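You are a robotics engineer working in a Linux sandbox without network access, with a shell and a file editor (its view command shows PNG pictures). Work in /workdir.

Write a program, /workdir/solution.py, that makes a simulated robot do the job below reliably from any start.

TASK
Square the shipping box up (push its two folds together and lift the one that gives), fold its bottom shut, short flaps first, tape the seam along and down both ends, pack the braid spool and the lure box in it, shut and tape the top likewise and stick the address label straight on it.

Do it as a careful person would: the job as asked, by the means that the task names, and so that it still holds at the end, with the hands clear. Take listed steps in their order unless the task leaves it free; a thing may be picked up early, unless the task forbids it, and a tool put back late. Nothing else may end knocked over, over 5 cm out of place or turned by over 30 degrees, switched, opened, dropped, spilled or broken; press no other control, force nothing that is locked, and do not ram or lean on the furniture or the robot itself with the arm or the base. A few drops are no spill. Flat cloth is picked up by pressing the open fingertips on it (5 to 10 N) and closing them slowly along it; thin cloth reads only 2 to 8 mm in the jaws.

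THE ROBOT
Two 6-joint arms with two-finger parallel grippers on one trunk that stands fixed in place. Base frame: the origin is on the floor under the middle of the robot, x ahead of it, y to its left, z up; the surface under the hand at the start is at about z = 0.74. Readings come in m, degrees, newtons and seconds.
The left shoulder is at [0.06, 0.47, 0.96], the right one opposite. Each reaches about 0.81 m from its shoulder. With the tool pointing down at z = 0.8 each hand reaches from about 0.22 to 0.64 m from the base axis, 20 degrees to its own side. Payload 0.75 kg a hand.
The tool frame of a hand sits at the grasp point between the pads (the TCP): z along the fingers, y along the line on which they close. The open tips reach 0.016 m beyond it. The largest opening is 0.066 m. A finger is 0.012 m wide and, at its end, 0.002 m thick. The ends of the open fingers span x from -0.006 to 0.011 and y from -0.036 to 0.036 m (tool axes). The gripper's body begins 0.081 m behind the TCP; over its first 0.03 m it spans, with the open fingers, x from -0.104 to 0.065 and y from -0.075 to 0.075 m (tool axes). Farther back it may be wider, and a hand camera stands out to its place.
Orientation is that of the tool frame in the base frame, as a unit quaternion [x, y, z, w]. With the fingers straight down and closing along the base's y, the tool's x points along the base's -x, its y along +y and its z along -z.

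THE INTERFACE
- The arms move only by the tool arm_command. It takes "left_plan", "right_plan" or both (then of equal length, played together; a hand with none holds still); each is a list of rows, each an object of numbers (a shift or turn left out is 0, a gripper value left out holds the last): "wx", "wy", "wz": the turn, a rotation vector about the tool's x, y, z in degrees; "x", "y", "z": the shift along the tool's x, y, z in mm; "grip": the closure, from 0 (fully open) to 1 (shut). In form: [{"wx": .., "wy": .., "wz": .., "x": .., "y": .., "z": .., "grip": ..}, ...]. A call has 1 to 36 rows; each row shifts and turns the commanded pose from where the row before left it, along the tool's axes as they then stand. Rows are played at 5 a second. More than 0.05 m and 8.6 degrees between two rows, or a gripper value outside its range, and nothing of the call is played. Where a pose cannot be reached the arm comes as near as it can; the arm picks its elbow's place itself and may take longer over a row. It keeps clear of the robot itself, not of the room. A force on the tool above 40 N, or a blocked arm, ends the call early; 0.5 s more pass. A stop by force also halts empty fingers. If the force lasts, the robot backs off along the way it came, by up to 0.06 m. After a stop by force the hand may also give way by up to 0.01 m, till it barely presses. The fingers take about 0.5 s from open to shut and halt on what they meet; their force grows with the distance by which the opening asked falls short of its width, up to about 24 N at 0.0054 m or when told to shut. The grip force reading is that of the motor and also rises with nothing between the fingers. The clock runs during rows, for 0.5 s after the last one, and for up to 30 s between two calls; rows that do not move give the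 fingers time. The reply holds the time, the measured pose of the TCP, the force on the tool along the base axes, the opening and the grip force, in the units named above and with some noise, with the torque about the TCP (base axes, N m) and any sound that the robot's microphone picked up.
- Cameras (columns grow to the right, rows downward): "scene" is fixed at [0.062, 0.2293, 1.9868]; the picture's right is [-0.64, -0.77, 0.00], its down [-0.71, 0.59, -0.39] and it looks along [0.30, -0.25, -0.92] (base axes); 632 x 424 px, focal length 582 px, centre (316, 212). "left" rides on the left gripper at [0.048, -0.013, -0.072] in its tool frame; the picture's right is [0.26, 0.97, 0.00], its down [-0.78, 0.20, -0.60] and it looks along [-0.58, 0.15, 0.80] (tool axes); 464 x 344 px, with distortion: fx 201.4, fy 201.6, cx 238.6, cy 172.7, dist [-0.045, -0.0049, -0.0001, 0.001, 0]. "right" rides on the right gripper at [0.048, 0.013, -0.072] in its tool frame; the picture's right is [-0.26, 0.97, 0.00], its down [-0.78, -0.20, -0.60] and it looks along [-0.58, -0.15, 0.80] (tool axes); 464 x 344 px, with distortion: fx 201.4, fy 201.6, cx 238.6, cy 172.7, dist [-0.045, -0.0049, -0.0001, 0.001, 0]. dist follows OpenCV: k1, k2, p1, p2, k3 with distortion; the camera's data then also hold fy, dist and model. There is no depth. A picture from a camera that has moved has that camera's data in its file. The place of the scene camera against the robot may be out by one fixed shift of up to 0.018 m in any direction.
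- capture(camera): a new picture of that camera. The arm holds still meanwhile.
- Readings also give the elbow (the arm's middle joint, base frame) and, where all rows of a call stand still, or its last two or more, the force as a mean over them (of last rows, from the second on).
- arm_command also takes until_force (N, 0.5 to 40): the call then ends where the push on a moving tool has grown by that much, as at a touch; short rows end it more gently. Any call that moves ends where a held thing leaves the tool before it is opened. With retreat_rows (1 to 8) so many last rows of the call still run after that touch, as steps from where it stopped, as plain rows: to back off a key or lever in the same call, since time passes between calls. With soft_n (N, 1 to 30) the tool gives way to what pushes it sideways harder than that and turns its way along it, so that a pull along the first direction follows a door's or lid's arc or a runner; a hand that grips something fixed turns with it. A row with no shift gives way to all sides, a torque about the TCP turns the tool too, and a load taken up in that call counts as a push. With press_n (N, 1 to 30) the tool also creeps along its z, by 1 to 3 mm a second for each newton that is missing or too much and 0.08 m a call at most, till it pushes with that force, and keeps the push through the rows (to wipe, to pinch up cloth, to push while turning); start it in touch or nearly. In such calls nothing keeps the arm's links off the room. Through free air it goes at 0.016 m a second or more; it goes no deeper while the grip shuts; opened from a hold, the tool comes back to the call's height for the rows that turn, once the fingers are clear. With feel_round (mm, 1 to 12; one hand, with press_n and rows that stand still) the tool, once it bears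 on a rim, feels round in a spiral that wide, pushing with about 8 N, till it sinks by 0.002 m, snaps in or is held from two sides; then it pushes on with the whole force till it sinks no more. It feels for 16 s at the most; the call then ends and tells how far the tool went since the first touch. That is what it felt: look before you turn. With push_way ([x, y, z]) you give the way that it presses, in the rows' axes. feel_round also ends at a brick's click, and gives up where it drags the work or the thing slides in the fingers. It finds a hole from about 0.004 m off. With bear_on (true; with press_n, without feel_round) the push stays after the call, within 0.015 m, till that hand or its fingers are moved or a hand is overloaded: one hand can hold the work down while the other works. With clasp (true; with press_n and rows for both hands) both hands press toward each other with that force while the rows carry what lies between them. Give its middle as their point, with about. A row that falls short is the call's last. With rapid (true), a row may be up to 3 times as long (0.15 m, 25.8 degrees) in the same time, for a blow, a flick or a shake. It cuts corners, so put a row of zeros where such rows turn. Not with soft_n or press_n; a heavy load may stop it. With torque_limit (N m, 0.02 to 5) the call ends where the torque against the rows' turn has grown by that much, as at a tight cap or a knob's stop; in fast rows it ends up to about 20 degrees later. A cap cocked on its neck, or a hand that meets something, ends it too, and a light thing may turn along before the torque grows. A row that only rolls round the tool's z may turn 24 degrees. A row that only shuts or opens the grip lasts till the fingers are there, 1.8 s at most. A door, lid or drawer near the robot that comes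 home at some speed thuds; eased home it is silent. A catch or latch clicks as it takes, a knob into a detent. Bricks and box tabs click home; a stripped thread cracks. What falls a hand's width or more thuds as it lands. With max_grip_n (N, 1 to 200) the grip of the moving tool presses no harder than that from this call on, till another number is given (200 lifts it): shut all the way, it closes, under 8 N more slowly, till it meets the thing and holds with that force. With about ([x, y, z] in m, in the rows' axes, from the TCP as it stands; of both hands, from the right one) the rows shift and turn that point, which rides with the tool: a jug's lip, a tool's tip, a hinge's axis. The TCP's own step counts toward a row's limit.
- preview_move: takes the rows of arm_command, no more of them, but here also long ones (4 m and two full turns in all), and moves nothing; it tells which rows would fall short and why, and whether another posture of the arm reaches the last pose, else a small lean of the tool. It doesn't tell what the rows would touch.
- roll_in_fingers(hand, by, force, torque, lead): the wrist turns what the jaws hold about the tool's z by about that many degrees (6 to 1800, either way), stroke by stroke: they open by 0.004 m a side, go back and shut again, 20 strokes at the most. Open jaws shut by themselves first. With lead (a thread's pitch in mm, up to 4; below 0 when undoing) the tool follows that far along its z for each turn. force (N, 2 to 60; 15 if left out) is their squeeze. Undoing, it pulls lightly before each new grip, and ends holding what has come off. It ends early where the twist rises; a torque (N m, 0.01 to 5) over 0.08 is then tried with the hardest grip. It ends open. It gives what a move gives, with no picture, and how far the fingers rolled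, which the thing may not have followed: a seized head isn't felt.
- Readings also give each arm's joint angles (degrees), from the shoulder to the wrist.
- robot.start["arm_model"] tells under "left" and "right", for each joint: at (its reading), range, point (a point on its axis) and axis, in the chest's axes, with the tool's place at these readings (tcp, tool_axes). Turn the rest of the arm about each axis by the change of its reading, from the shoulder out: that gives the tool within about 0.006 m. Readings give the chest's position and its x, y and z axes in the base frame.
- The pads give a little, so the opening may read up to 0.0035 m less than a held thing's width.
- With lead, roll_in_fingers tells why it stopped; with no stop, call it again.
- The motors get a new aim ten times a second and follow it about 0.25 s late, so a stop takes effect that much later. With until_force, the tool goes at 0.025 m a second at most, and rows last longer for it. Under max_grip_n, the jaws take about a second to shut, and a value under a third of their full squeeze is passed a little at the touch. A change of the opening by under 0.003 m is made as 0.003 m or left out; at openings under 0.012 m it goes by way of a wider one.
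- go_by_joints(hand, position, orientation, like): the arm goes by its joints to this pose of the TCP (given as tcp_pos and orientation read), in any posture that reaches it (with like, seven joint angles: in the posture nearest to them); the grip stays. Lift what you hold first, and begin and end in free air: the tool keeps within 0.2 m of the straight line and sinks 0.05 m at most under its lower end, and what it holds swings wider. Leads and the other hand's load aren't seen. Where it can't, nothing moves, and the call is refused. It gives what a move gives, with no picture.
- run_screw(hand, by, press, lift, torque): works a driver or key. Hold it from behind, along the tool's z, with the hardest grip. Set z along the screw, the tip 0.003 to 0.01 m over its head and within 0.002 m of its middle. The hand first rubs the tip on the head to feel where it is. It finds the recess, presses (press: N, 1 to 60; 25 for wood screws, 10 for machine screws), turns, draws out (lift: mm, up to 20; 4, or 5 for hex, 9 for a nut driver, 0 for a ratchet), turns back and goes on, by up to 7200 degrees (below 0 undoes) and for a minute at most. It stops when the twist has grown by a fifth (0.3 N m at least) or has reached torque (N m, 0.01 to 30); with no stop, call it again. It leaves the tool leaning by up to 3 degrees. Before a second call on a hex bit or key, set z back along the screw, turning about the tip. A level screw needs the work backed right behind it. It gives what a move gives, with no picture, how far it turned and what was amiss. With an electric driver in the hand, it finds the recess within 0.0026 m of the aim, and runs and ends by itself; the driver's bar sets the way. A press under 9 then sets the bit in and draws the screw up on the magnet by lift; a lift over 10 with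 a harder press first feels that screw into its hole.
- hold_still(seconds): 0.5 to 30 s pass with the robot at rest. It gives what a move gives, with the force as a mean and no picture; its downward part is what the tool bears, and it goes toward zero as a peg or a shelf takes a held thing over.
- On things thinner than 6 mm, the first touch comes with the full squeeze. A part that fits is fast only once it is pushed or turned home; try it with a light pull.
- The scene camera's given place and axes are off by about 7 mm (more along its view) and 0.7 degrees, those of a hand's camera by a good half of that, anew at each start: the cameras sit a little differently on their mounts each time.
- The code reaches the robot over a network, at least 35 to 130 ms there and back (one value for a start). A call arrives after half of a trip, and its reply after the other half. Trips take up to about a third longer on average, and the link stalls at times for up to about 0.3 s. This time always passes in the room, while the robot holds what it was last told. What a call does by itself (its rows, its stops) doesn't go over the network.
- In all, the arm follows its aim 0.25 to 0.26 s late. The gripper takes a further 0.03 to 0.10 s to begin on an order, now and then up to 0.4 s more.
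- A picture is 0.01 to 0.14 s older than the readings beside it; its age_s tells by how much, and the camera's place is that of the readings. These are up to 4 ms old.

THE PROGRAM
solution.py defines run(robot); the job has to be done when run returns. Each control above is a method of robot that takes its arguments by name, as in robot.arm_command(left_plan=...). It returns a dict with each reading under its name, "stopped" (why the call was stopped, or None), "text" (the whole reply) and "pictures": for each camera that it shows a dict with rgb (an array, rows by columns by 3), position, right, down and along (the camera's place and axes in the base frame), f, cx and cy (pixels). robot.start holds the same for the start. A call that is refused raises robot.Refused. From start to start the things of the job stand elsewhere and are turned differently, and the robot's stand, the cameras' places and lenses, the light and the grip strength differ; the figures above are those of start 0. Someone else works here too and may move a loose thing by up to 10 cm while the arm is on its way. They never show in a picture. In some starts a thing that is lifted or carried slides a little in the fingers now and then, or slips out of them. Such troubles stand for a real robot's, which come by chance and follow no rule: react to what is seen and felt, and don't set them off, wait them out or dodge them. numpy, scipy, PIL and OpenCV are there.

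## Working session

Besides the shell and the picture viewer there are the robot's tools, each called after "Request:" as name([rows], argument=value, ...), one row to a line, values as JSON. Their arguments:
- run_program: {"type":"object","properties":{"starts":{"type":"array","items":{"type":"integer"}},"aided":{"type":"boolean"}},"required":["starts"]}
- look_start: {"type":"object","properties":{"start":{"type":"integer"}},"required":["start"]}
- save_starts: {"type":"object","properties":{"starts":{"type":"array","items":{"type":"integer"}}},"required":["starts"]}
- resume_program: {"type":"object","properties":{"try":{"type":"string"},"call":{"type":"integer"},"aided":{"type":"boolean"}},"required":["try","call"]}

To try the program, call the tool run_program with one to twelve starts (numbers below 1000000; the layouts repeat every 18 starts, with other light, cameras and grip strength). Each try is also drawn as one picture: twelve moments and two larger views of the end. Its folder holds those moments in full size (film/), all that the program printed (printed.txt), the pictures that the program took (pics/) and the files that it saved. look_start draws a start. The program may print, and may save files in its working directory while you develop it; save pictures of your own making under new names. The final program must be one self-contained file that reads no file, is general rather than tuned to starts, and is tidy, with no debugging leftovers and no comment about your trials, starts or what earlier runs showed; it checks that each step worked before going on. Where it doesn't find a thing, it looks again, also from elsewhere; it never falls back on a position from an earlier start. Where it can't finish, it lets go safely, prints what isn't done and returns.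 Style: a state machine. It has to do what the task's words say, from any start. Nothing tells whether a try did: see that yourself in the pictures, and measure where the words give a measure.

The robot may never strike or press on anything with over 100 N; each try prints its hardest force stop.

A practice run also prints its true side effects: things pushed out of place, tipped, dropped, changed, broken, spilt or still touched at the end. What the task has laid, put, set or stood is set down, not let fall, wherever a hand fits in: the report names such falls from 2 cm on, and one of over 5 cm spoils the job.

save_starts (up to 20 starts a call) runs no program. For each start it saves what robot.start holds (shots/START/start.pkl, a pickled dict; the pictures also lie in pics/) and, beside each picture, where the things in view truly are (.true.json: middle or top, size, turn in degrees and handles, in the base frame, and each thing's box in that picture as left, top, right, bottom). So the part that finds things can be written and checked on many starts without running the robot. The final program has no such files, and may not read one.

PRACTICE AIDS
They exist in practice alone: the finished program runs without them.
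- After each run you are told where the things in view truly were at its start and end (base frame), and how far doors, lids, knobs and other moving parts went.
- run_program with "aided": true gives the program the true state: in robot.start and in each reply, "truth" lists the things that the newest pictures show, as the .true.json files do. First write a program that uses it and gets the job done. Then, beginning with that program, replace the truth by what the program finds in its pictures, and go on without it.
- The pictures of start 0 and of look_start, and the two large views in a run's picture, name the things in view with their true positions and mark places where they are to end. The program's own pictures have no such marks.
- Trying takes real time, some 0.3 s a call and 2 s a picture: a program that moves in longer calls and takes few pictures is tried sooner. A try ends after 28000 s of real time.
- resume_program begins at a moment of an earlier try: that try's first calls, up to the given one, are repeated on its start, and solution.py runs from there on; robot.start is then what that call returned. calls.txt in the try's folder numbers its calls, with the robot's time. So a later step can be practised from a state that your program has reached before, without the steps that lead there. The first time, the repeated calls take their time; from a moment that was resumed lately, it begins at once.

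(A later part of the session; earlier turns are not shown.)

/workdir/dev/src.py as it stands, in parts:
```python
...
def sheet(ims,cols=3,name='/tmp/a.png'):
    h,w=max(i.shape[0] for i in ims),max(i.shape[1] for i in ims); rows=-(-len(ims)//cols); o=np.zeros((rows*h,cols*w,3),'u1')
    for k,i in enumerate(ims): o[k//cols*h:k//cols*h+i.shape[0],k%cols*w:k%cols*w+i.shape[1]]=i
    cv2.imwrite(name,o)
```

Request:
run_program(starts=[200,201,202,203,204,205,206,207,208,209,210,211])

```text
start 200: the program ran to its end; ended at 1247 s after 666 calls; force stops 0; side effects: none; picture: runs/126_start200/film.png
truly, at the start (base frame, m): shipping box middle [0.4, -0.09, 0.742], turned -90.0 degrees; braid spool middle [0.418, 0.152, 0.76], turned -67.0 degrees; shipping box inside top [0.355, -0.09, 0.828], turned -90.0 degrees; lure box middle [0.254, 0.204, 0.757], turned 94.0 degrees; address label middle [0.52, 0.14, 0.815], turned -90.0 degrees; label feeder middle [0.546, 0.14, 0.777], turned -90.0 degrees; shipping box left bottom flap middle [0.31, -0.055, 0.749], turned to 0.0 degrees (shut 90.0, open 0.0); shipping box front bottom flap middle [0.306, -0.09, 0.742], turned to 0.0 degrees (shut 90.0, open 0.0); black crank grip middle [0.43, 0.485, 0.766], turned -90.0 degrees; shipping box left wall middle [0.4, -0.055, 0.749], turned to 2.0 degrees (shut 90.0, open 0.0); shipping box back bottom flap middle [0.306, -0.26, 0.752], turned to 0.0 degrees (shut 90.0, open 0.0); shipping box back wall middle [0.4, -0.26, 0.752], turned to 178.0 degrees (shut 90.0, open 0.0); gold cap nut middle [0.5, 0.5, 0.757], turned -90.0 degrees; shipping box left top flap middle [0.49, -0.055, 0.749], turned to 0.0 degrees (shut 90.0, open 0.0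); shipping box front top flap middle [0.494, -0.09, 0.742], turned to 0.0 degrees (shut 90.0, open 0.0); shipping box back top flap middle [0.494, -0.26, 0.752], turned to 0.0 degrees (shut 90.0, open 0.0)
truly, at the end (base frame, m): shipping box middle [0.436, -0.035, 0.792], turned -37.0 degrees; address label middle [0.412, -0.073, 0.845], turned -127.0 degrees; black crank grip middle [0.43, 0.485, 0.766], turned -90.0 degrees; red tape gun middle [0.413, -0.495, 0.769], turned 9.0 degrees; flanged drag sleeve middle [0.43, 0.57, 0.759], turned -90.0 degrees; gold cap nut middle [0.5, 0.5, 0.757], turned -90.0 degrees; black drag washer middle [0.5, 0.57, 0.759], turned -90.0 degrees; parts board middle [0.505, 0.585, 0.751], turned -90.0 degrees; crank arm middle [0.573, 0.51, 0.772], turned 180.0 degrees
truly, parts that move: shipping box left bottom flap turns from 90 (shut) to 0 (open) degrees: 0 at the start, 0 to 144.1 on the way, 89.7 at the end; shipping box front bottom flap turns from 90 (shut) to 0 (open) degrees: 0 at the start, -11.2 to 90.3 on the way, 90 at the end; shipping box left wall turns from 90 (shut) to 0 (open) degrees: 2 at the start, 2 to 135 on the way, 88 at the end; shipping box back bottom flap turns from 90 (shut) to 0 (open) degrees: 0 at the start, -12.3 to 90.3 on the way, 90 at the end; shipping box back wall turns from 90 (shut) to 0 (open) degrees: 178 at the start, 45 to 178 on the way, 92 at the end; shipping box left top flap turns from 90 (shut) to 0 (open) degrees: 0 at the start, -1.5 to 143.3 on the way, 90 at the end; shipping box front top flap turns from 90 (shut) to 0 (open) degrees: 0 at the start, 0 to 90.3 on the way, 90.3 at the end; shipping box back top flap turns from 90 (shut) to 0 (open) degrees: 0 at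 the start, -2 to 90.3 on the way, 90.2 at the end
The box is packed, taped and labelled.

start 201: the program ran to its end; ended at 1354 s after 693 calls; force stops 0; side effects: none; picture: runs/126_start201/film.png
truly, at the start (base frame, m): shipping box middle [0.4, -0.14, 0.742], turned -90.0 degrees; braid spool middle [0.383, 0.111, 0.76], turned -95.0 degrees; shipping box inside top [0.355, -0.14, 0.828], turned -90.0 degrees; lure box middle [0.283, 0.071, 0.757], turned 96.0 degrees; address label middle [0.52, 0.09, 0.815], turned -90.0 degrees; label feeder middle [0.546, 0.09, 0.777], turned -90.0 degrees; shipping box left bottom flap middle [0.31, -0.105, 0.749], turned to 0.0 degrees (shut 90.0, open 0.0); shipping box left wall middle [0.4, -0.105, 0.749], turned to 2.0 degrees (shut 90.0, open 0.0); shipping box front bottom flap middle [0.306, -0.14, 0.742], turned to 0.0 degrees (shut 90.0, open 0.0); shipping box left top flap middle [0.49, -0.105, 0.749], turned to 0.0 degrees (shut 90.0, open 0.0); shipping box front top flap middle [0.494, -0.14, 0.742], turned to 0.0 degrees (shut 90.0, open 0.0); shipping box back bottom flap middle [0.306, -0.31, 0.752], turned to 0.0 degrees (shut 90.0, open 0.0); shipping box back wall middle [0.4, -0.31, 0.752], turned to 178.0 degrees (shut 90.0, open 0.0); black crank grip middle [0.43, 0.435, 0.766], turned -90.0 degrees; shipping box back top flap middle [0.494, -0.31, 0.752], turned to 0.0 degrees (shut 90.0, open 0.0)
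truly, at the end (base frame, m): address label middle [0.392, -0.099, 0.845], turned -120.0 degrees; black crank grip middle [0.43, 0.435, 0.766], turned -90.0 degrees; flanged drag sleeve middle [0.43, 0.52, 0.759], turned -90.0 degrees; red tape gun middle [0.42, -0.543, 0.769], turned 10.0 degrees; gold cap nut middle [0.5, 0.45, 0.757], turned -90.0 degrees; black drag washer middle [0.5, 0.52, 0.759], turned -90.0 degrees; parts board middle [0.505, 0.535, 0.751], turned -90.0 degrees; crank arm middle [0.573, 0.46, 0.772], turned 180.0 degrees; shipping box back top flap middle [0.351, -0.17, 0.843], turned to 90.0 degrees (shut 90.0, open 0.0); shipping box back wall middle [0.329, -0.208, 0.792], turned to 91.9 degrees (shut 90.0, open 0.0); shipping box right top flap middle [0.438, -0.172, 0.839], turned to 90.0 degrees (shut 90.0, open 0.0)
truly, parts that move: shipping box left bottom flap turns from 90 (shut) to 0 (open) degrees: 0 at the start, 0 to 143.9 on the way, 89.7 at the end; shipping box left wall turns from 90 (shut) to 0 (open) degrees: 2 at the start, 2 to 135 on the way, 88.1 at the end; shipping box front bottom flap turns from 90 (shut) to 0 (open) degrees: 0 at the start, -10.7 to 90.3 on the way, 90 at the end; shipping box left top flap turns from 90 (shut) to 0 (open) degrees: 0 at the start, -1.3 to 143 on the way, 90 at the end; shipping box front top flap turns from 90 (shut) to 0 (open) degrees: 0 at the start, -2 to 90.3 on the way, 90.3 at the end; shipping box back bottom flap turns from 90 (shut) to 0 (open) degrees: 0 at the start, -10.2 to 90.3 on the way, 90 at the end; shipping box back wall turns from 90 (shut) to 0 (open) degrees: 178 at the start, 45 to 178 on the way, 91.9 at the end; shipping box back top flap turns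 from 90 (shut) to 0 (open) degrees: 0 at the start, -1.6 to 90.3 on the way, 90 at the end
The box is packed, taped and labelled.

start 202: the program ran to its end; ended at 1128 s after 565 calls; force stops 0; side effects: none; picture: runs/126_start202/film.png
truly, at the start (base frame, m): shipping box middle [0.45, -0.09, 0.742], turned -90.0 degrees; braid spool middle [0.41, 0.085, 0.76], turned -173.0 degrees; shipping box inside top [0.405, -0.09, 0.828], turned -90.0 degrees; lure box middle [0.389, 0.234, 0.757], turned -20.0 degrees; address label middle [0.57, 0.14, 0.815], turned -90.0 degrees; label feeder middle [0.596, 0.14, 0.777], turned -90.0 degrees; shipping box left bottom flap middle [0.36, -0.055, 0.749], turned to 0.0 degrees (shut 90.0, open 0.0); shipping box front bottom flap middle [0.356, -0.09, 0.742], turned to 0.0 degrees (shut 90.0, open 0.0); black crank grip middle [0.48, 0.485, 0.766], turned -90.0 degrees; shipping box back bottom flap middle [0.356, -0.26, 0.752], turned to 0.0 degrees (shut 90.0, open 0.0); shipping box left wall middle [0.45, -0.055, 0.749], turned to 2.0 degrees (shut 90.0, open 0.0); shipping box back wall middle [0.45, -0.26, 0.752], turned to 178.0 degrees (shut 90.0, open 0.0); gold cap nut middle [0.55, 0.5, 0.757], turned -90.0 degrees; shipping box left top flap middle [0.54, -0.055, 0.749], turned to 0.0 degrees (shut 90.0, open 0.0); flanged drag sleeve middle [0.48, 0.57, 0.759], turned -90.0 degrees; shipping box front top flap middle [0.544, -0.09, 0.742], turned to 0.0 degrees (shut 90.0, open 0.0)
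truly, at the end (base frame, m): shipping box middle [0.438, -0.025, 0.792], turned -34.0 degrees; address label middle [0.412, -0.062, 0.845], turned -124.0 degrees; black crank grip middle [0.48, 0.485, 0.766], turned -90.0 degrees; red tape gun middle [0.474, -0.518, 0.769], turned 5.0 degrees; flanged drag sleeve middle [0.48, 0.57, 0.759], turned -90.0 degrees; gold cap nut middle [0.55, 0.5, 0.757], turned -90.0 degrees; black drag washer middle [0.55, 0.57, 0.759], turned -90.0 degrees; parts board middle [0.555, 0.585, 0.751], turned -90.0 degrees; crank arm middle [0.623, 0.51, 0.772], turned 180.0 degrees
truly, parts that move: shipping box left bottom flap turns from 90 (shut) to 0 (open) degrees: 0 at the start, 0 to 144.2 on the way, 89.7 at the end; shipping box front bottom flap turns from 90 (shut) to 0 (open) degrees: 0 at the start, -10.8 to 90.3 on the way, 90 at the end; shipping box back bottom flap turns from 90 (shut) to 0 (open) degrees: 0 at the start, -13.1 to 90.3 on the way, 90 at the end; shipping box left wall turns from 90 (shut) to 0 (open) degrees: 2 at the start, 2 to 135 on the way, 88 at the end; shipping box back wall turns from 90 (shut) to 0 (open) degrees: 178 at the start, 45 to 178 on the way, 92 at the end; shipping box left top flap turns from 90 (shut) to 0 (open) degrees: 0 at the start, -1.5 to 143.4 on the way, 90 at the end; shipping box front top flap turns from 90 (shut) to 0 (open) degrees: 0 at the start, 0 to 90.3 on the way, 90.3 at the end; shipping box back top flap turns from 90 (shut) to 0 (open) degrees: 0 at the start, -1.8 to 90.3 on the way, 90.2 at the end
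The box is packed, taped and labelled.

start 203: the program ran to its end; ended at 1234 s after 633 calls; force stops 1, the hardest at 40 N; side effects: none; picture: runs/126_start203/film.png
truly, at the start (base frame, m): shipping box middle [0.385, -0.166, 0.742], turned -77.0 degrees; braid spool middle [0.399, 0.04, 0.76], turned 93.0 degrees; shipping box inside top [0.341, -0.176, 0.828], turned -77.0 degrees; lure box middle [0.338, 0.147, 0.757], turned -33.0 degrees; address label middle [0.56, 0.111, 0.815], turned -92.0 degrees; shipping box back bottom flap middle [0.331, -0.353, 0.752], turned to 0.0 degrees (shut 90.0, open 0.0); shipping box front bottom flap middle [0.293, -0.187, 0.742], turned to 0.0 degrees (shut 90.0, open 0.0); shipping box back wall middle [0.423, -0.332, 0.752], turned to 178.0 degrees (shut 90.0, open 0.0); shipping box left bottom flap middle [0.289, -0.152, 0.749], turned to 0.0 degrees (shut 90.0, open 0.0); shipping box left wall middle [0.377, -0.132, 0.749], turned to 2.0 degrees (shut 90.0, open 0.0); label feeder middle [0.586, 0.11, 0.777], turned -92.0 degrees; shipping box left top flap middle [0.464, -0.112, 0.749], turned to 0.0 degrees (shut 90.0, open 0.0); shipping box back top flap middle [0.514, -0.311, 0.752], turned to 0.0 degrees (shut 90.0, open 0.0); shipping box front top flap middle [0.476, -0.145, 0.742], turned to 0.0 degrees (shut 90.0, open 0.0); red tape gun middle [0.414, -0.545, 0.769], turned 7.0 degrees; black crank grip middle [0.43, 0.435, 0.766], turned -90.0 degrees
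truly, at the end (base frame, m): address label middle [0.417, -0.064, 0.845], turned -123.0 degrees; black crank grip middle [0.43, 0.435, 0.766], turned -90.0 degrees; flanged drag sleeve middle [0.43, 0.52, 0.759], turned -90.0 degrees; red tape gun middle [0.422, -0.558, 0.769], turned 3.0 degrees; gold cap nut middle [0.5, 0.45, 0.757], turned -90.0 degrees; black drag washer middle [0.5, 0.52, 0.759], turned -90.0 degrees; parts board middle [0.505, 0.535, 0.751], turned -90.0 degrees; crank arm middle [0.573, 0.46, 0.772], turned -180.0 degrees
truly, parts that move: shipping box back bottom flap turns from 90 (shut) to 0 (open) degrees: 0 at the start, -10.7 to 90.3 on the way, 90 at the end; shipping box front bottom flap turns from 90 (shut) to 0 (open) degrees: 0 at the start, -11.5 to 90.3 on the way, 90 at the end; shipping box back wall turns from 90 (shut) to 0 (open) degrees: 178 at the start, 45 to 178 on the way, 92.1 at the end; shipping box left bottom flap turns from 90 (shut) to 0 (open) degrees: 0 at the start, 0 to 144.6 on the way, 89.7 at the end; shipping box left wall turns from 90 (shut) to 0 (open) degrees: 2 at the start, 2 to 135 on the way, 87.9 at the end; shipping box left top flap turns from 90 (shut) to 0 (open) degrees: 0 at the start, -1.3 to 143.6 on the way, 90 at the end; shipping box back top flap turns from 90 (shut) to 0 (open) degrees: 0 at the start, -1.9 to 90.3 on the way, 90.1 at the end; shipping box front top flap turns from 90 (shut) to 0 (open) degrees: 0 at the start, -0.3 to 90.3 on the way, 90.3 at the end
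Trouble in lift_fold: stopped in row 3 (left hand): the force on the tool passed its limit at 40 N (the readings are from after the stop); the commanded pose is now the measured one
The box is packed, taped and labelled.

start 204: the program ran to its end; ended at 1111 s after 564 calls; force stops 0; side effects: none; picture: runs/126_start204/film.png
truly, at the start (base frame, m): shipping box middle [0.329, -0.102, 0.742], turned -75.0 degrees; braid spool middle [0.303, 0.189, 0.76], turned 84.0 degrees; shipping box inside top [0.286, -0.114, 0.828], turned -75.0 degrees; lure box middle [0.405, 0.12, 0.757], turned -109.0 degrees; address label middle [0.552, 0.164, 0.815], turned -93.0 degrees; shipping box left wall middle [0.32, -0.068, 0.749], turned to 2.0 degrees (shut 90.0, open 0.0); shipping box left bottom flap middle [0.233, -0.092, 0.749], turned to 0.0 degrees (shut 90.0, open 0.0); shipping box left top flap middle [0.407, -0.045, 0.749], turned to 0.0 degrees (shut 90.0, open 0.0); shipping box front bottom flap middle [0.239, -0.127, 0.742], turned to 0.0 degrees (shut 90.0, open 0.0); shipping box front top flap middle [0.42, -0.078, 0.742], turned to 0.0 degrees (shut 90.0, open 0.0); shipping box back wall middle [0.374, -0.266, 0.752], turned to 178.0 degrees (shut 90.0, open 0.0); shipping box back bottom flap middle [0.283, -0.291, 0.752], turned to 0.0 degrees (shut 90.0, open 0.0); shipping box back top flap middle [0.464, -0.241, 0.752], turned to 0.0 degrees (shut 90.0, open 0.0); label feeder middle [0.578, 0.163, 0.777], turned -93.0 degrees; leaflet middle [0.713, -0.149, 0.873], turned -94.0 degrees; black crank grip middle [0.43, 0.485, 0.766], turned -90.0 degrees
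truly, at the end (base frame, m): address label middle [0.431, -0.073, 0.845], turned -125.0 degrees; black crank grip middle [0.43, 0.485, 0.766], turned -90.0 degrees; red tape gun middle [0.431, -0.533, 0.769], turned -1.0 degrees; flanged drag sleeve middle [0.43, 0.57, 0.759], turned -90.0 degrees; gold cap nut middle [0.5, 0.5, 0.757], turned -90.0 degrees; black drag washer middle [0.5, 0.57, 0.759], turned -90.0 degrees; parts board middle [0.505, 0.585, 0.751], turned -90.0 degrees; crank arm middle [0.573, 0.51, 0.772], turned -180.0 degrees
truly, parts that move: shipping box left wall turns from 90 (shut) to 0 (open) degrees: 2 at the start, 2 to 135 on the way, 88 at the end; shipping box left bottom flap turns from 90 (shut) to 0 (open) degrees: 0 at the start, 0 to 144.3 on the way, 89.7 at the end; shipping box left top flap turns from 90 (shut) to 0 (open) degrees: 0 at the start, -1.5 to 143.9 on the way, 90 at the end; shipping box front bottom flap turns from 90 (shut) to 0 (open) degrees: 0 at the start, -11.1 to 90.3 on the way, 90 at the end; shipping box front top flap turns from 90 (shut) to 0 (open) degrees: 0 at the start, -0.6 to 90.3 on the way, 90.3 at the end; shipping box back wall turns from 90 (shut) to 0 (open) degrees: 178 at the start, 45 to 178 on the way, 92 at the end; shipping box back bottom flap turns from 90 (shut) to 0 (open) degrees: 0 at the start, -12.5 to 90.3 on the way, 90 at the end; shipping box back top flap turns from 90 (shut) to 0 (open) degrees: 0 at the start, -1.1 to 90.3 on the way, 90.2 at the end
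The box is packed, taped and labelled.

start 205: the program ran to its end; ended at 1081 s after 562 calls; force stops 0; side effects: none; picture: runs/126_start205/film.png
truly, at the start (base frame, m): braid spool middle [0.394, 0.173, 0.76], turned -99.0 degrees; shipping box inside top [0.355, -0.09, 0.828], turned -90.0 degrees; lure box middle [0.249, 0.2, 0.757], turned 90.0 degrees; address label middle [0.52, 0.14, 0.815], turned -90.0 degrees; shipping box left bottom flap middle [0.31, -0.055, 0.749], turned to 0.0 degrees (shut 90.0, open 0.0); shipping box front bottom flap middle [0.306, -0.09, 0.742], turned to 0.0 degrees (shut 90.0, open 0.0); shipping box left wall middle [0.4, -0.055, 0.749], turned to 2.0 degrees (shut 90.0, open 0.0); label feeder middle [0.546, 0.14, 0.777], turned -90.0 degrees; shipping box back bottom flap middle [0.306, -0.26, 0.752], turned to 0.0 degrees (shut 90.0, open 0.0); shipping box back wall middle [0.4, -0.26, 0.752], turned to 178.0 degrees (shut 90.0, open 0.0); shipping box left top flap middle [0.49, -0.055, 0.749], turned to 0.0 degrees (shut 90.0, open 0.0); shipping box front top flap middle [0.494, -0.09, 0.742], turned to 0.0 degrees (shut 90.0, open 0.0); shipping box back top flap middle [0.494, -0.26, 0.752], turned to 0.0 degrees (shut 90.0, open 0.0); black crank grip middle [0.43, 0.485, 0.766], turned -90.0 degrees; leaflet middle [0.734, -0.175, 0.873], turned -90.0 degrees
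truly, at the end (base frame, m): shipping box middle [0.446, -0.026, 0.792], turned -36.0 degrees; address label middle [0.422, -0.063, 0.845], turned -126.0 degrees; black crank grip middle [0.43, 0.485, 0.766], turned -90.0 degrees; red tape gun middle [0.417, -0.491, 0.769], turned 9.0 degrees; flanged drag sleeve middle [0.43, 0.57, 0.759], turned -90.0 degrees; gold cap nut middle [0.5, 0.5, 0.757], turned -90.0 degrees; black drag washer middle [0.5, 0.57, 0.759], turned -90.0 degrees; parts board middle [0.505, 0.585, 0.751], turned -90.0 degrees; crank arm middle [0.573, 0.51, 0.772], turned -180.0 degrees
truly, parts that move: shipping box left bottom flap turns from 90 (shut) to 0 (open) degrees: 0 at the start, 0 to 144.4 on the way, 89.7 at the end; shipping box front bottom flap turns from 90 (shut) to 0 (open) degrees: 0 at the start, -11.1 to 90.3 on the way, 90 at the end; shipping box left wall turns from 90 (shut) to 0 (open) degrees: 2 at the start, 2 to 135 on the way, 88.1 at the end; shipping box back bottom flap turns from 90 (shut) to 0 (open) degrees: 0 at the start, -13.5 to 90.3 on the way, 90 at the end; shipping box back wall turns from 90 (shut) to 0 (open) degrees: 178 at the start, 45 to 178 on the way, 91.9 at the end; shipping box left top flap turns from 90 (shut) to 0 (open) degrees: 0 at the start, -1.5 to 143.2 on the way, 90 at the end; shipping box front top flap turns from 90 (shut) to 0 (open) degrees: 0 at the start, -0.5 to 90.3 on the way, 90.3 at the end; shipping box back top flap turns from 90 (shut) to 0 (open) degrees: 0 at the start, -2.3 to 90.3 on the way, 90.1 at the end
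The box is packed, taped and labelled.

start 206: the program ran to its end; ended at 1176 s after 598 calls; force stops 0; side effects: none; picture: runs/126_start206/film.png
truly, at the start (base frame, m): shipping box middle [0.45, -0.14, 0.742], turned -90.0 degrees; braid spool middle [0.464, 0.036, 0.76], turned 100.0 degrees; shipping box inside top [0.405, -0.14, 0.828], turned -90.0 degrees; lure box middle [0.363, 0.125, 0.757], turned -11.0 degrees; address label middle [0.57, 0.09, 0.815], turned -90.0 degrees; shipping box back bottom flap middle [0.356, -0.31, 0.752], turned to 0.0 degrees (shut 90.0, open 0.0); shipping box front bottom flap middle [0.356, -0.14, 0.742], turned to 0.0 degrees (shut 90.0, open 0.0); shipping box left bottom flap middle [0.36, -0.105, 0.749], turned to 0.0 degrees (shut 90.0, open 0.0); shipping box back wall middle [0.45, -0.31, 0.752], turned to 178.0 degrees (shut 90.0, open 0.0); shipping box left wall middle [0.45, -0.105, 0.749], turned to 2.0 degrees (shut 90.0, open 0.0); label feeder middle [0.596, 0.09, 0.777], turned -90.0 degrees; shipping box back top flap middle [0.544, -0.31, 0.752], turned to 0.0 degrees (shut 90.0, open 0.0); shipping box front top flap middle [0.544, -0.14, 0.742], turned to 0.0 degrees (shut 90.0, open 0.0); shipping box left top flap middle [0.54, -0.105, 0.749], turned to 0.0 degrees (shut 90.0, open 0.0); red tape gun middle [0.464, -0.541, 0.769], turned 10.0 degrees; black crank grip middle [0.48, 0.435, 0.766], turned -90.0 degrees
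truly, at the end (base frame, m): shipping box middle [0.423, -0.068, 0.792], turned -30.0 degrees; address label middle [0.404, -0.109, 0.845], turned -120.0 degrees; black crank grip middle [0.48, 0.435, 0.766], turned -90.0 degrees; red tape gun middle [0.465, -0.544, 0.769], turned 9.0 degrees; flanged drag sleeve middle [0.48, 0.52, 0.759], turned -90.0 degrees; gold cap nut middle [0.55, 0.45, 0.757], turned -90.0 degrees; black drag washer middle [0.55, 0.52, 0.759], turned -90.0 degrees; shipping box back top flap middle [0.362, -0.183, 0.843], turned to 90.1 degrees (shut 90.0, open 0.0); shipping box back wall middle [0.34, -0.22, 0.792], turned to 91.9 degrees (shut 90.0, open 0.0); parts board middle [0.555, 0.535, 0.751], turned -90.0 degrees; shipping box right top flap middle [0.449, -0.185, 0.839], turned to 90.0 degrees (shut 90.0, open 0.0); crank arm middle [0.623, 0.46, 0.772], turned 180.0 degrees
truly, parts that move: shipping box back bottom flap turns from 90 (shut) to 0 (open) degrees: 0 at the start, -12 to 90.3 on the way, 90 at the end; shipping box front bottom flap turns from 90 (shut) to 0 (open) degrees: 0 at the start, -11.7 to 90.3 on the way, 90 at the end; shipping box left bottom flap turns from 90 (shut) to 0 (open) degrees: 0 at the start, 0 to 143.9 on the way, 89.7 at the end; shipping box back wall turns from 90 (shut) to 0 (open) degrees: 178 at the start, 45 to 178 on the way, 91.9 at the end; shipping box left wall turns from 90 (shut) to 0 (open) degrees: 2 at the start, 2 to 135 on the way, 88.1 at the end; shipping box back top flap turns from 90 (shut) to 0 (open) degrees: 0 at the start, -1.5 to 90.3 on the way, 90.1 at the end; shipping box front top flap turns from 90 (shut) to 0 (open) degrees: 0 at the start, -0.4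 to 90.3 on the way, 90.3 at the end; shipping box left top flap turns from 90 (shut) to 0 (open) degrees: 0 at the start, -1.6 to 142.9 on the way, 90 at the end
The box is packed, taped and labelled.

start 207: the program ran to its end; ended at 1076 s after 561 calls; force stops 0; side effects: none; picture: runs/126_start207/film.png
truly, at the start (base frame, m): shipping box middle [0.342, -0.052, 0.742], turned -74.0 degrees; braid spool middle [0.404, 0.209, 0.76], turned 34.0 degrees; shipping box inside top [0.299, -0.065, 0.828], turned -74.0 degrees; lure box middle [0.3, 0.275, 0.757], turned 68.0 degrees; address label middle [0.563, 0.175, 0.815], turned -92.0 degrees; label feeder middle [0.589, 0.174, 0.777], turned -92.0 degrees; shipping box left bottom flap middle [0.246, -0.044, 0.749], turned to 0.0 degrees (shut 90.0, open 0.0); shipping box left wall middle [0.332, -0.019, 0.749], turned to 2.0 degrees (shut 90.0, open 0.0); shipping box front bottom flap middle [0.252, -0.078, 0.742], turned to 0.0 degrees (shut 90.0, open 0.0); black crank grip middle [0.43, 0.535, 0.766], turned -90.0 degrees; shipping box left top flap middle [0.418, 0.006, 0.749], turned to 0.0 degrees (shut 90.0, open 0.0); shipping box front top flap middle [0.432, -0.026, 0.742], turned to 0.0 degrees (shut 90.0, open 0.0); shipping box back bottom flap middle [0.299, -0.242, 0.752], turned to 0.0 degrees (shut 90.0, open 0.0); shipping box back wall middle [0.389, -0.216, 0.752], turned to 178.0 degrees (shut 90.0, open 0.0); gold cap nut middle [0.5, 0.55, 0.757], turned -90.0 degrees; shipping box back top flap middle [0.479, -0.19, 0.752], turned to 0.0 degrees (shut 90.0, open 0.0)
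truly, at the end (base frame, m): shipping box middle [0.446, -0.014, 0.792], turned -33.0 degrees; address label middle [0.426, -0.057, 0.845], turned -123.0 degrees; black crank grip middle [0.43, 0.535, 0.766], turned -90.0 degrees; red tape gun middle [0.421, -0.416, 0.769], turned -4.0 degrees; gold cap nut middle [0.5, 0.55, 0.757], turned -90.0 degrees; flanged drag sleeve middle [0.43, 0.62, 0.759], turned -90.0 degrees; black drag washer middle [0.5, 0.62, 0.759], turned -90.0 degrees; crank arm middle [0.573, 0.56, 0.772], turned 180.0 degrees; parts board middle [0.505, 0.635, 0.751], turned -90.0 degrees
truly, parts that move: shipping box left bottom flap turns from 90 (shut) to 0 (open) degrees: 0 at the start, 0 to 144.3 on the way, 89.7 at the end; shipping box left wall turns from 90 (shut) to 0 (open) degrees: 2 at the start, 2 to 135 on the way, 88.1 at the end; shipping box front bottom flap turns from 90 (shut) to 0 (open) degrees: 0 at the start, -11.9 to 90.3 on the way, 90 at the end; shipping box left top flap turns from 90 (shut) to 0 (open) degrees: 0 at the start, -1.2 to 143.2 on the way, 90 at the end; shipping box front top flap turns from 90 (shut) to 0 (open) degrees: 0 at the start, 0 to 90.3 on the way, 90.3 at the end; shipping box back bottom flap turns from 90 (shut) to 0 (open) degrees: 0 at the start, -12.1 to 90.3 on the way, 90 at the end; shipping box back wall turns from 90 (shut) to 0 (open) degrees: 178 at the start, 45 to 178 on the way, 91.9 at the end; shipping box back top flap turns from 90 (shut) to 0 (open) degrees: 0 at the start, -1.8 to 90.3 on the way, 90.1 at the end
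The box is packed, taped and labelled.

start 208: the program ran to its end; ended at 1135 s after 587 calls; force stops 0; side effects: none; picture: runs/126_start208/film.png
truly, at the start (base frame, m): shipping box middle [0.379, -0.121, 0.742], turned -81.0 degrees; braid spool middle [0.368, 0.204, 0.76], turned 61.0 degrees; shipping box inside top [0.335, -0.128, 0.828], turned -81.0 degrees; lure box middle [0.349, 0.106, 0.757], turned -4.0 degrees; address label middle [0.513, 0.147, 0.815], turned -73.0 degrees; shipping box left bottom flap middle [0.285, -0.1, 0.749], turned to 0.0 degrees (shut 90.0, open 0.0); shipping box left wall middle [0.374, -0.087, 0.749], turned to 2.0 degrees (shut 90.0, open 0.0); shipping box front bottom flap middle [0.287, -0.136, 0.742], turned to 0.0 degrees (shut 90.0, open 0.0); label feeder middle [0.538, 0.154, 0.777], turned -73.0 degrees; shipping box left top flap middle [0.463, -0.073, 0.749], turned to 0.0 degrees (shut 90.0, open 0.0); shipping box front top flap middle [0.472, -0.107, 0.742], turned to 0.0 degrees (shut 90.0, open 0.0); shipping box back bottom flap middle [0.312, -0.304, 0.752], turned to 0.0 degrees (shut 90.0, open 0.0); shipping box back wall middle [0.405, -0.289, 0.752], turned to 178.0 degrees (shut 90.0, open 0.0); shipping box back top flap middle [0.498, -0.275, 0.752], turned to 0.0 degrees (shut 90.0, open 0.0); black crank grip middle [0.43, 0.485, 0.766], turned -90.0 degrees; gold cap nut middle [0.5, 0.5, 0.757], turned -90.0 degrees
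truly, at the end (base frame, m): address label middle [0.416, -0.101, 0.845], turned -123.0 degrees; black crank grip middle [0.43, 0.485, 0.766], turned -90.0 degrees; flanged drag sleeve middle [0.43, 0.57, 0.759], turned -90.0 degrees; gold cap nut middle [0.5, 0.5, 0.757], turned -90.0 degrees; red tape gun middle [0.489, -0.498, 0.769], turned 11.0 degrees; black drag washer middle [0.5, 0.57, 0.759], turned -90.0 degrees; parts board middle [0.505, 0.585, 0.751], turned -90.0 degrees; crank arm middle [0.573, 0.51, 0.772], turned 180.0 degrees; shipping box back wall middle [0.355, -0.213, 0.792], turned to 92.0 degrees (shut 90.0, open 0.0); shipping box back top flap middle [0.376, -0.176, 0.843], turned to 89.9 degrees (shut 90.0, open 0.0); label feeder middle [0.538, 0.154, 0.777], turned -73.0 degrees; shipping box right top flap middle [0.463, -0.177, 0.839], turned to 90.0 degrees (shut 90.0, open 0.0)
truly, parts that move: shipping box left bottom flap turns from 90 (shut) to 0 (open) degrees: 0 at the start, 0 to 144 on the way, 89.7 at the end; shipping box left wall turns from 90 (shut) to 0 (open) degrees: 2 at the start, 2 to 135 on the way, 88 at the end; shipping box front bottom flap turns from 90 (shut) to 0 (open) degrees: 0 at the start, -11.6 to 90.3 on the way, 90 at the end; shipping box left top flap turns from 90 (shut) to 0 (open) degrees: 0 at the start, -1.4 to 143 on the way, 90 at the end; shipping box front top flap turns from 90 (shut) to 0 (open) degrees: 0 at the start, 0 to 90.3 on the way, 90.3 at the end; shipping box back bottom flap turns from 90 (shut) to 0 (open) degrees: 0 at the start, -13.1 to 90.3 on the way, 90 at the end; shipping box back wall turns from 90 (shut) to 0 (open) degrees: 178 at the start, 45 to 178 on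 the way, 92 at the end; shipping box back top flap turns from 90 (shut) to 0 (open) degrees: 0 at the start, -1.4 to 90.3 on the way, 89.9 at the end
The box is packed, taped and labelled.

start 209: the program ran to its end; ended at 1105 s after 567 calls; force stops 0; side effects: none; picture: runs/126_start209/film.png
truly, at the start (base frame, m): braid spool middle [0.493, 0.155, 0.76], turned 89.0 degrees; shipping box inside top [0.405, -0.14, 0.828], turned -90.0 degrees; lure box middle [0.323, 0.164, 0.757], turned -91.0 degrees; address label middle [0.57, 0.09, 0.815], turned -90.0 degrees; shipping box left bottom flap middle [0.36, -0.105, 0.749], turned to 0.0 degrees (shut 90.0, open 0.0); shipping box front bottom flap middle [0.356, -0.14, 0.742], turned to 0.0 degrees (shut 90.0, open 0.0); label feeder middle [0.596, 0.09, 0.777], turned -90.0 degrees; shipping box left wall middle [0.45, -0.105, 0.749], turned to 2.0 degrees (shut 90.0, open 0.0); shipping box left top flap middle [0.54, -0.105, 0.749], turned to 0.0 degrees (shut 90.0, open 0.0); shipping box back bottom flap middle [0.356, -0.31, 0.752], turned to 0.0 degrees (shut 90.0, open 0.0); shipping box front top flap middle [0.544, -0.14, 0.742], turned to 0.0 degrees (shut 90.0, open 0.0); shipping box back wall middle [0.45, -0.31, 0.752], turned to 178.0 degrees (shut 90.0, open 0.0); black crank grip middle [0.48, 0.435, 0.766], turned -90.0 degrees
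truly, at the end (base frame, m): shipping box middle [0.42, -0.063, 0.792], turned -29.0 degrees; address label middle [0.401, -0.105, 0.845], turned -119.0 degrees; black crank grip middle [0.48, 0.435, 0.766], turned -90.0 degrees; flanged drag sleeve middle [0.48, 0.52, 0.759], turned -90.0 degrees; red tape gun middle [0.467, -0.545, 0.769], turned 9.0 degrees; gold cap nut middle [0.55, 0.45, 0.757], turned -90.0 degrees; black drag washer middle [0.55, 0.52, 0.759], turned -90.0 degrees; parts board middle [0.555, 0.535, 0.751], turned -90.0 degrees; shipping box back wall middle [0.339, -0.217, 0.792], turned to 91.6 degrees (shut 90.0, open 0.0); shipping box back top flap middle [0.36, -0.179, 0.843], turned to 90.2 degrees (shut 90.0, open 0.0); crank arm middle [0.623, 0.46, 0.772], turned 180.0 degrees; shipping box right top flap middle [0.448, -0.179, 0.839], turned to 90.0 degrees (shut 90.0, open 0.0)
truly, parts that move: shipping box left bottom flap turns from 90 (shut) to 0 (open) degrees: 0 at the start, 0 to 143.9 on the way, 89.7 at the end; shipping box front bottom flap turns from 90 (shut) to 0 (open) degrees: 0 at the start, -10.9 to 90.3 on the way, 90 at the end; shipping box left wall turns from 90 (shut) to 0 (open) degrees: 2 at the start, 2 to 135 on the way, 88.5 at the end; shipping box left top flap turns from 90 (shut) to 0 (open) degrees: 0 at the start, -1.4 to 143 on the way, 90 at the end; shipping box back bottom flap turns from 90 (shut) to 0 (open) degrees: 0 at the start, -11.5 to 90.3 on the way, 90 at the end; shipping box front top flap turns from 90 (shut) to 0 (open) degrees: 0 at the start, 0 to 90.3 on the way, 90.3 at the end; shipping box back wall turns from 90 (shut) to 0 (open) degrees: 178 at the start, 45 to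 178 on the way, 91.6 at the end; shipping box back top flap turns from 90 (shut) to 0 (open) degrees: 0 at the start, -1.2 to 90.3 on the way, 90.2 at the end
The box is packed, taped and labelled.

start 210: the program ran to its end; ended at 1122 s after 569 calls; force stops 0; side effects: none; picture: runs/126_start210/film.png
truly, at the start (base frame, m): shipping box middle [0.401, -0.121, 0.742], turned -77.0 degrees; braid spool middle [0.388, 0.063, 0.76], turned -5.0 degrees; shipping box inside top [0.357, -0.131, 0.828], turned -77.0 degrees; lure box middle [0.528, 0.182, 0.757], turned -97.0 degrees; address label middle [0.654, 0.146, 0.815], turned -72.0 degrees; shipping box left bottom flap middle [0.305, -0.108, 0.749], turned to 0.0 degrees (shut 90.0, open 0.0); shipping box front bottom flap middle [0.309, -0.143, 0.742], turned to 0.0 degrees (shut 90.0, open 0.0); shipping box left wall middle [0.392, -0.087, 0.749], turned to 2.0 degrees (shut 90.0, open 0.0); shipping box left top flap middle [0.48, -0.066, 0.749], turned to 0.0 degrees (shut 90.0, open 0.0); shipping box back bottom flap middle [0.349, -0.308, 0.752], turned to 0.0 degrees (shut 90.0, open 0.0); shipping box front top flap middle [0.492, -0.099, 0.742], turned to 0.0 degrees (shut 90.0, open 0.0); shipping box back wall middle [0.44, -0.286, 0.752], turned to 178.0 degrees (shut 90.0, open 0.0); shipping box back top flap middle [0.531, -0.265, 0.752], turned to 0.0 degrees (shut 90.0, open 0.0)
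truly, at the end (base frame, m): address label middle [0.409, -0.071, 0.845], turned -123.0 degrees; black crank grip middle [0.53, 0.485, 0.766], turned -90.0 degrees; flanged drag sleeve middle [0.53, 0.57, 0.759], turned -90.0 degrees; gold cap nut middle [0.6, 0.5, 0.757], turned -90.0 degrees; shipping box back wall middle [0.339, -0.174, 0.792], turned to 92.1 degrees (shut 90.0, open 0.0); black drag washer middle [0.6, 0.57, 0.759], turned -90.0 degrees; shipping box back top flap middle [0.362, -0.138, 0.843], turned to 89.8 degrees (shut 90.0, open 0.0)
truly, parts that move: shipping box left bottom flap turns from 90 (shut) to 0 (open) degrees: 0 at the start, 0 to 144.5 on the way, 89.7 at the end; shipping box front bottom flap turns from 90 (shut) to 0 (open) degrees: 0 at the start, -11.3 to 90.3 on the way, 90 at the end; shipping box left wall turns from 90 (shut) to 0 (open) degrees: 2 at the start, 2 to 134.3 on the way, 87.9 at the end; shipping box left top flap turns from 90 (shut) to 0 (open) degrees: 0 at the start, -1.5 to 143.5 on the way, 90 at the end; shipping box back bottom flap turns from 90 (shut) to 0 (open) degrees: 0 at the start, -13.1 to 90.3 on the way, 90 at the end; shipping box front top flap turns from 90 (shut) to 0 (open) degrees: 0 at the start, 0 to 90.3 on the way, 90.3 at the end; shipping box back wall turns from 90 (shut) to 0 (open) degrees: 178 at the start, 45.7 to 178 on the way, 92.1 at the end; shipping box back top flap turns from 90 (shut) to 0 (open) degrees: 0 at the start, -2 to 90.3 on the way, 89.8 at the end
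The box is packed, taped and labelled.

start 211: the program ran to its end; ended at 1277 s after 644 calls; force stops 0; side effects: none; picture: runs/126_start211/film.png
truly, at the start (base frame, m): shipping box middle [0.459, -0.132, 0.742], turned -84.0 degrees; braid spool middle [0.429, 0.101, 0.76], turned 48.0 degrees; shipping box inside top [0.414, -0.137, 0.828], turned -84.0 degrees; lure box middle [0.316, 0.144, 0.757], turned 75.0 degrees; address label middle [0.55, 0.08, 0.815], turned -87.0 degrees; shipping box left bottom flap middle [0.366, -0.106, 0.749], turned to 0.0 degrees (shut 90.0, open 0.0); label feeder middle [0.576, 0.081, 0.777], turned -87.0 degrees; shipping box left wall middle [0.455, -0.097, 0.749], turned to 2.0 degrees (shut 90.0, open 0.0); shipping box front bottom flap middle [0.365, -0.142, 0.742], turned to 0.0 degrees (shut 90.0, open 0.0); shipping box left top flap middle [0.545, -0.088, 0.749], turned to 0.0 degrees (shut 90.0, open 0.0); shipping box back bottom flap middle [0.383, -0.311, 0.752], turned to 0.0 degrees (shut 90.0, open 0.0); shipping box front top flap middle [0.552, -0.122, 0.742], turned to 0.0 degrees (shut 90.0, open 0.0); shipping box back wall middle [0.476, -0.301, 0.752], turned to 178.0 degrees (shut 90.0, open 0.0); shipping box back top flap middle [0.569, -0.291, 0.752], turned to 0.0 degrees (shut 90.0, open 0.0); black crank grip middle [0.48, 0.435, 0.766], turned -90.0 degrees
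truly, at the end (base frame, m): shipping box middle [0.417, -0.049, 0.792], turned -25.0 degrees; address label middle [0.4, -0.091, 0.845], turned -116.0 degrees; black crank grip middle [0.48, 0.435, 0.766], turned -90.0 degrees; red tape gun middle [0.447, -0.522, 0.769], turned 14.0 degrees; flanged drag sleeve middle [0.48, 0.52, 0.759], turned -90.0 degrees; gold cap nut middle [0.55, 0.45, 0.757], turned -90.0 degrees; black drag washer middle [0.55, 0.52, 0.759], turned -90.0 degrees; parts board middle [0.555, 0.535, 0.751], turned -90.0 degrees; shipping box back wall middle [0.347, -0.208, 0.792], turned to 91.9 degrees (shut 90.0, open 0.0); shipping box back top flap middle [0.366, -0.169, 0.843], turned to 90.2 degrees (shut 90.0, open 0.0); crank arm middle [0.623, 0.46, 0.772], turned -180.0 degrees
truly, parts that move: shipping box left bottom flap turns from 90 (shut) to 0 (open) degrees: 0 at the start, 0 to 143.7 on the way, 89.7 at the end; shipping box left wall turns from 90 (shut) to 0 (open) degrees: 2 at the start, 2 to 135 on the way, 88.1 at the end; shipping box front bottom flap turns from 90 (shut) to 0 (open) degrees: 0 at the start, -12.4 to 90.3 on the way, 90 at the end; shipping box left top flap turns from 90 (shut) to 0 (open) degrees: 0 at the start, -1.4 to 142.9 on the way, 90 at the end; shipping box back bottom flap turns from 90 (shut) to 0 (open) degrees: 0 at the start, -12.5 to 90.3 on the way, 90 at the end; shipping box front top flap turns from 90 (shut) to 0 (open) degrees: 0 at the start, 0 to 90.3 on the way, 90.3 at the end; shipping box back wall turns from 90 (shut) to 0 (open) degrees: 178 at the start, 45 to 178 on the way, 91.9 at the end; shipping box back top flap turns from 90 (shut) to 0 (open) degrees: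 0 at the start, -1.5 to 90.3 on the way, 90.2 at the end
Trouble in fetch_gun: stopped in row 17 (right hand): the held thing left the tool; the commanded pose is now the measured one
The box is packed, taped and labelled.
```

```bash
cd /workdir && ls runs/126_start200 runs/126_start200/film && wc -l solution.py && for s in 200 201 202; do echo $s; cat runs/126_start$s/printed.txt | tail -5; grep -c . runs/126_start$s/calls.txt; done
```

```text
runs/126_start200:
calls.txt
film
film.png
pics
printed.txt
solution.py

runs/126_start200/film:
00_0s.png
01_89s.png
02_177s.png
03_305s.png
04_517s.png
05_618s.png
06_803s.png
07_973s.png
08_1049s.png
09_1144s.png
10_1180s.png
11_1247s.png
2181 solution.py
200
The box is packed, taped and labelled.
666
201
The box is packed, taped and labelled.
693
202
The box is packed, taped and labelled.
565
```

View /workdir/runs/126_start200/film.png

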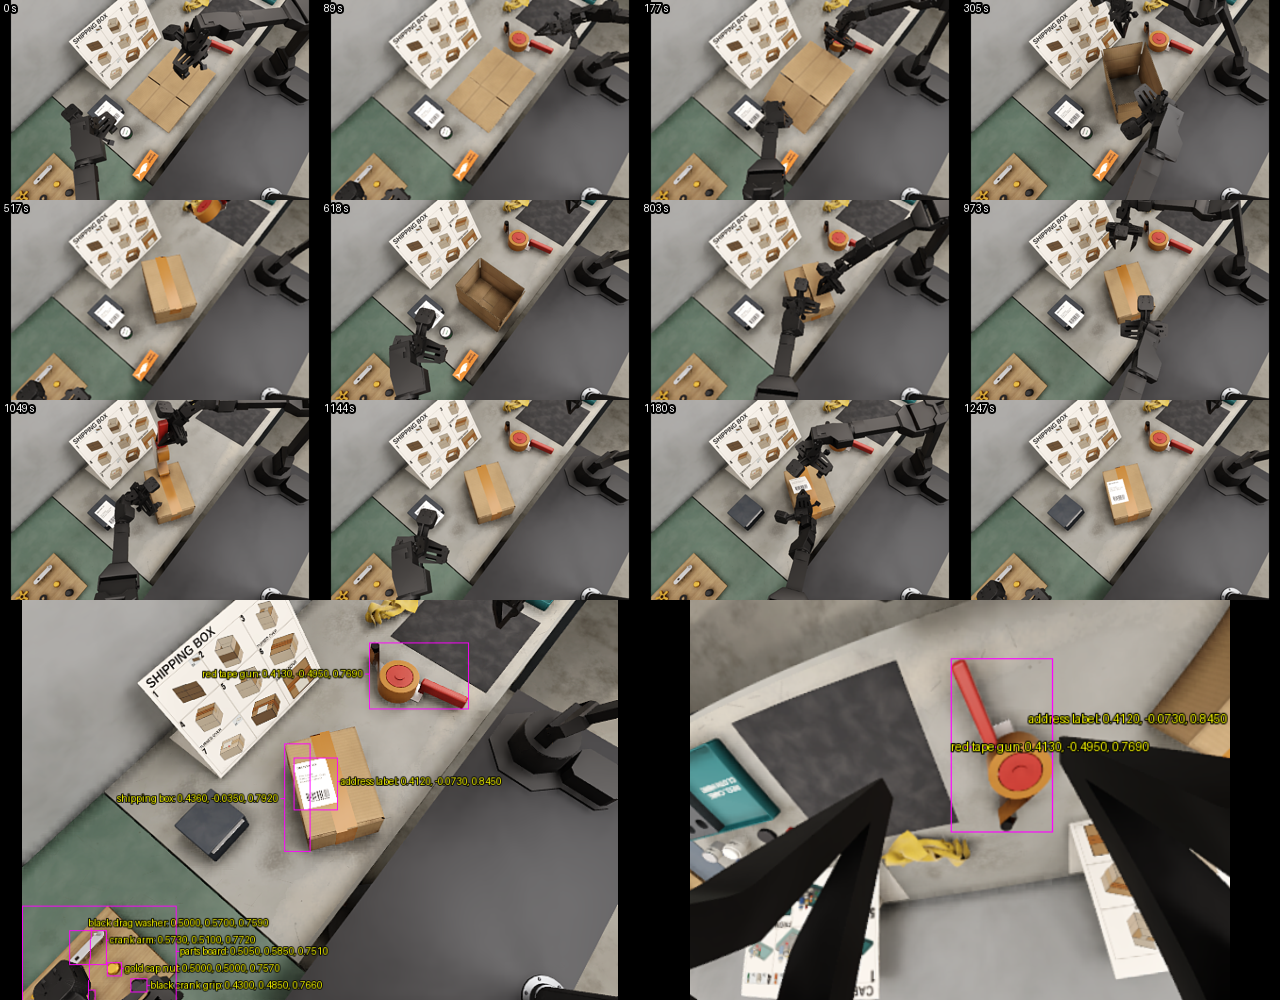

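```bash
cd /workdir && for s in 200 201 202 203 204 205 206 207 208 209 210 211; do echo $s $(grep -c snap runs/126_start$s/calls.txt) $(ls runs/126_start$s/pics | wc -l); done; sed -n 1,20p runs/126_start200/calls.txt; diff solution.py runs/126_start200/solution.py && echo same
```

```text
200 0 366
201 0 378
202 0 300
203 0 346
204 0 296
205 0 302
206 0 316
207 0 300
208 0 310
209 0 298
210 0 304
211 0 344
1 1.4 s go_by_joints
2 3.4 s go_by_joints
3 4.8 s arm_command
4 4.8 s capture
5 8.8 s arm_command
6 8.9 s capture
7 16.6 s arm_command
8 18.0 s arm_command
9 18.1 s capture
10 21.4 s arm_command
11 21.5 s capture
12 28.1 s arm_command
13 28.1 s capture
14 33.3 s arm_command
15 33.3 s capture
16 36.3 s arm_command
17 36.4 s capture
18 41.3 s arm_command
19 41.4 s capture
20 48.0 s arm_command
same
```

```bash
cd /workdir && cat > /tmp/sheet.py <<'EOF'
import sys,glob
from PIL import Image, ImageDraw
tr=sys.argv[1]; starts=[int(s) for s in sys.argv[2:]]
ims=[]
for s in starts:
    f=sorted(glob.glob(f'runs/{tr}_start{s}/film/*.png'))[-1]
    im=Image.open(f).convert('RGB')
    print(s,im.size)
    w,h=im.size
    c=im.crop((int(w*0.36),int(h*0.22),int(w*0.70),int(h*0.72))).resize((400,394),Image.LANCZOS)
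    ImageDraw.Draw(c).text((4,4),str(s),fill=(255,0,0))
    ims.append(c)
W=4; H=(len(ims)+W-1)//W
sh=Image.new('RGB',(400*W,394*H))
for i,c in enumerate(ims): sh.paste(c,((i%W)*400,(i//W)*394))
sh.save('/tmp/sheet.png')
EOF
python3 /tmp/sheet.py 126 200 201 202 203 204 205 206 207 208 209 210 211
```

```text
200 (640, 400)
201 (640, 400)
202 (640, 400)
203 (640, 400)
204 (640, 400)
205 (640, 400)
206 (640, 400)
207 (640, 400)
208 (640, 400)
209 (640, 400)
210 (640, 400)
211 (640, 400)
```

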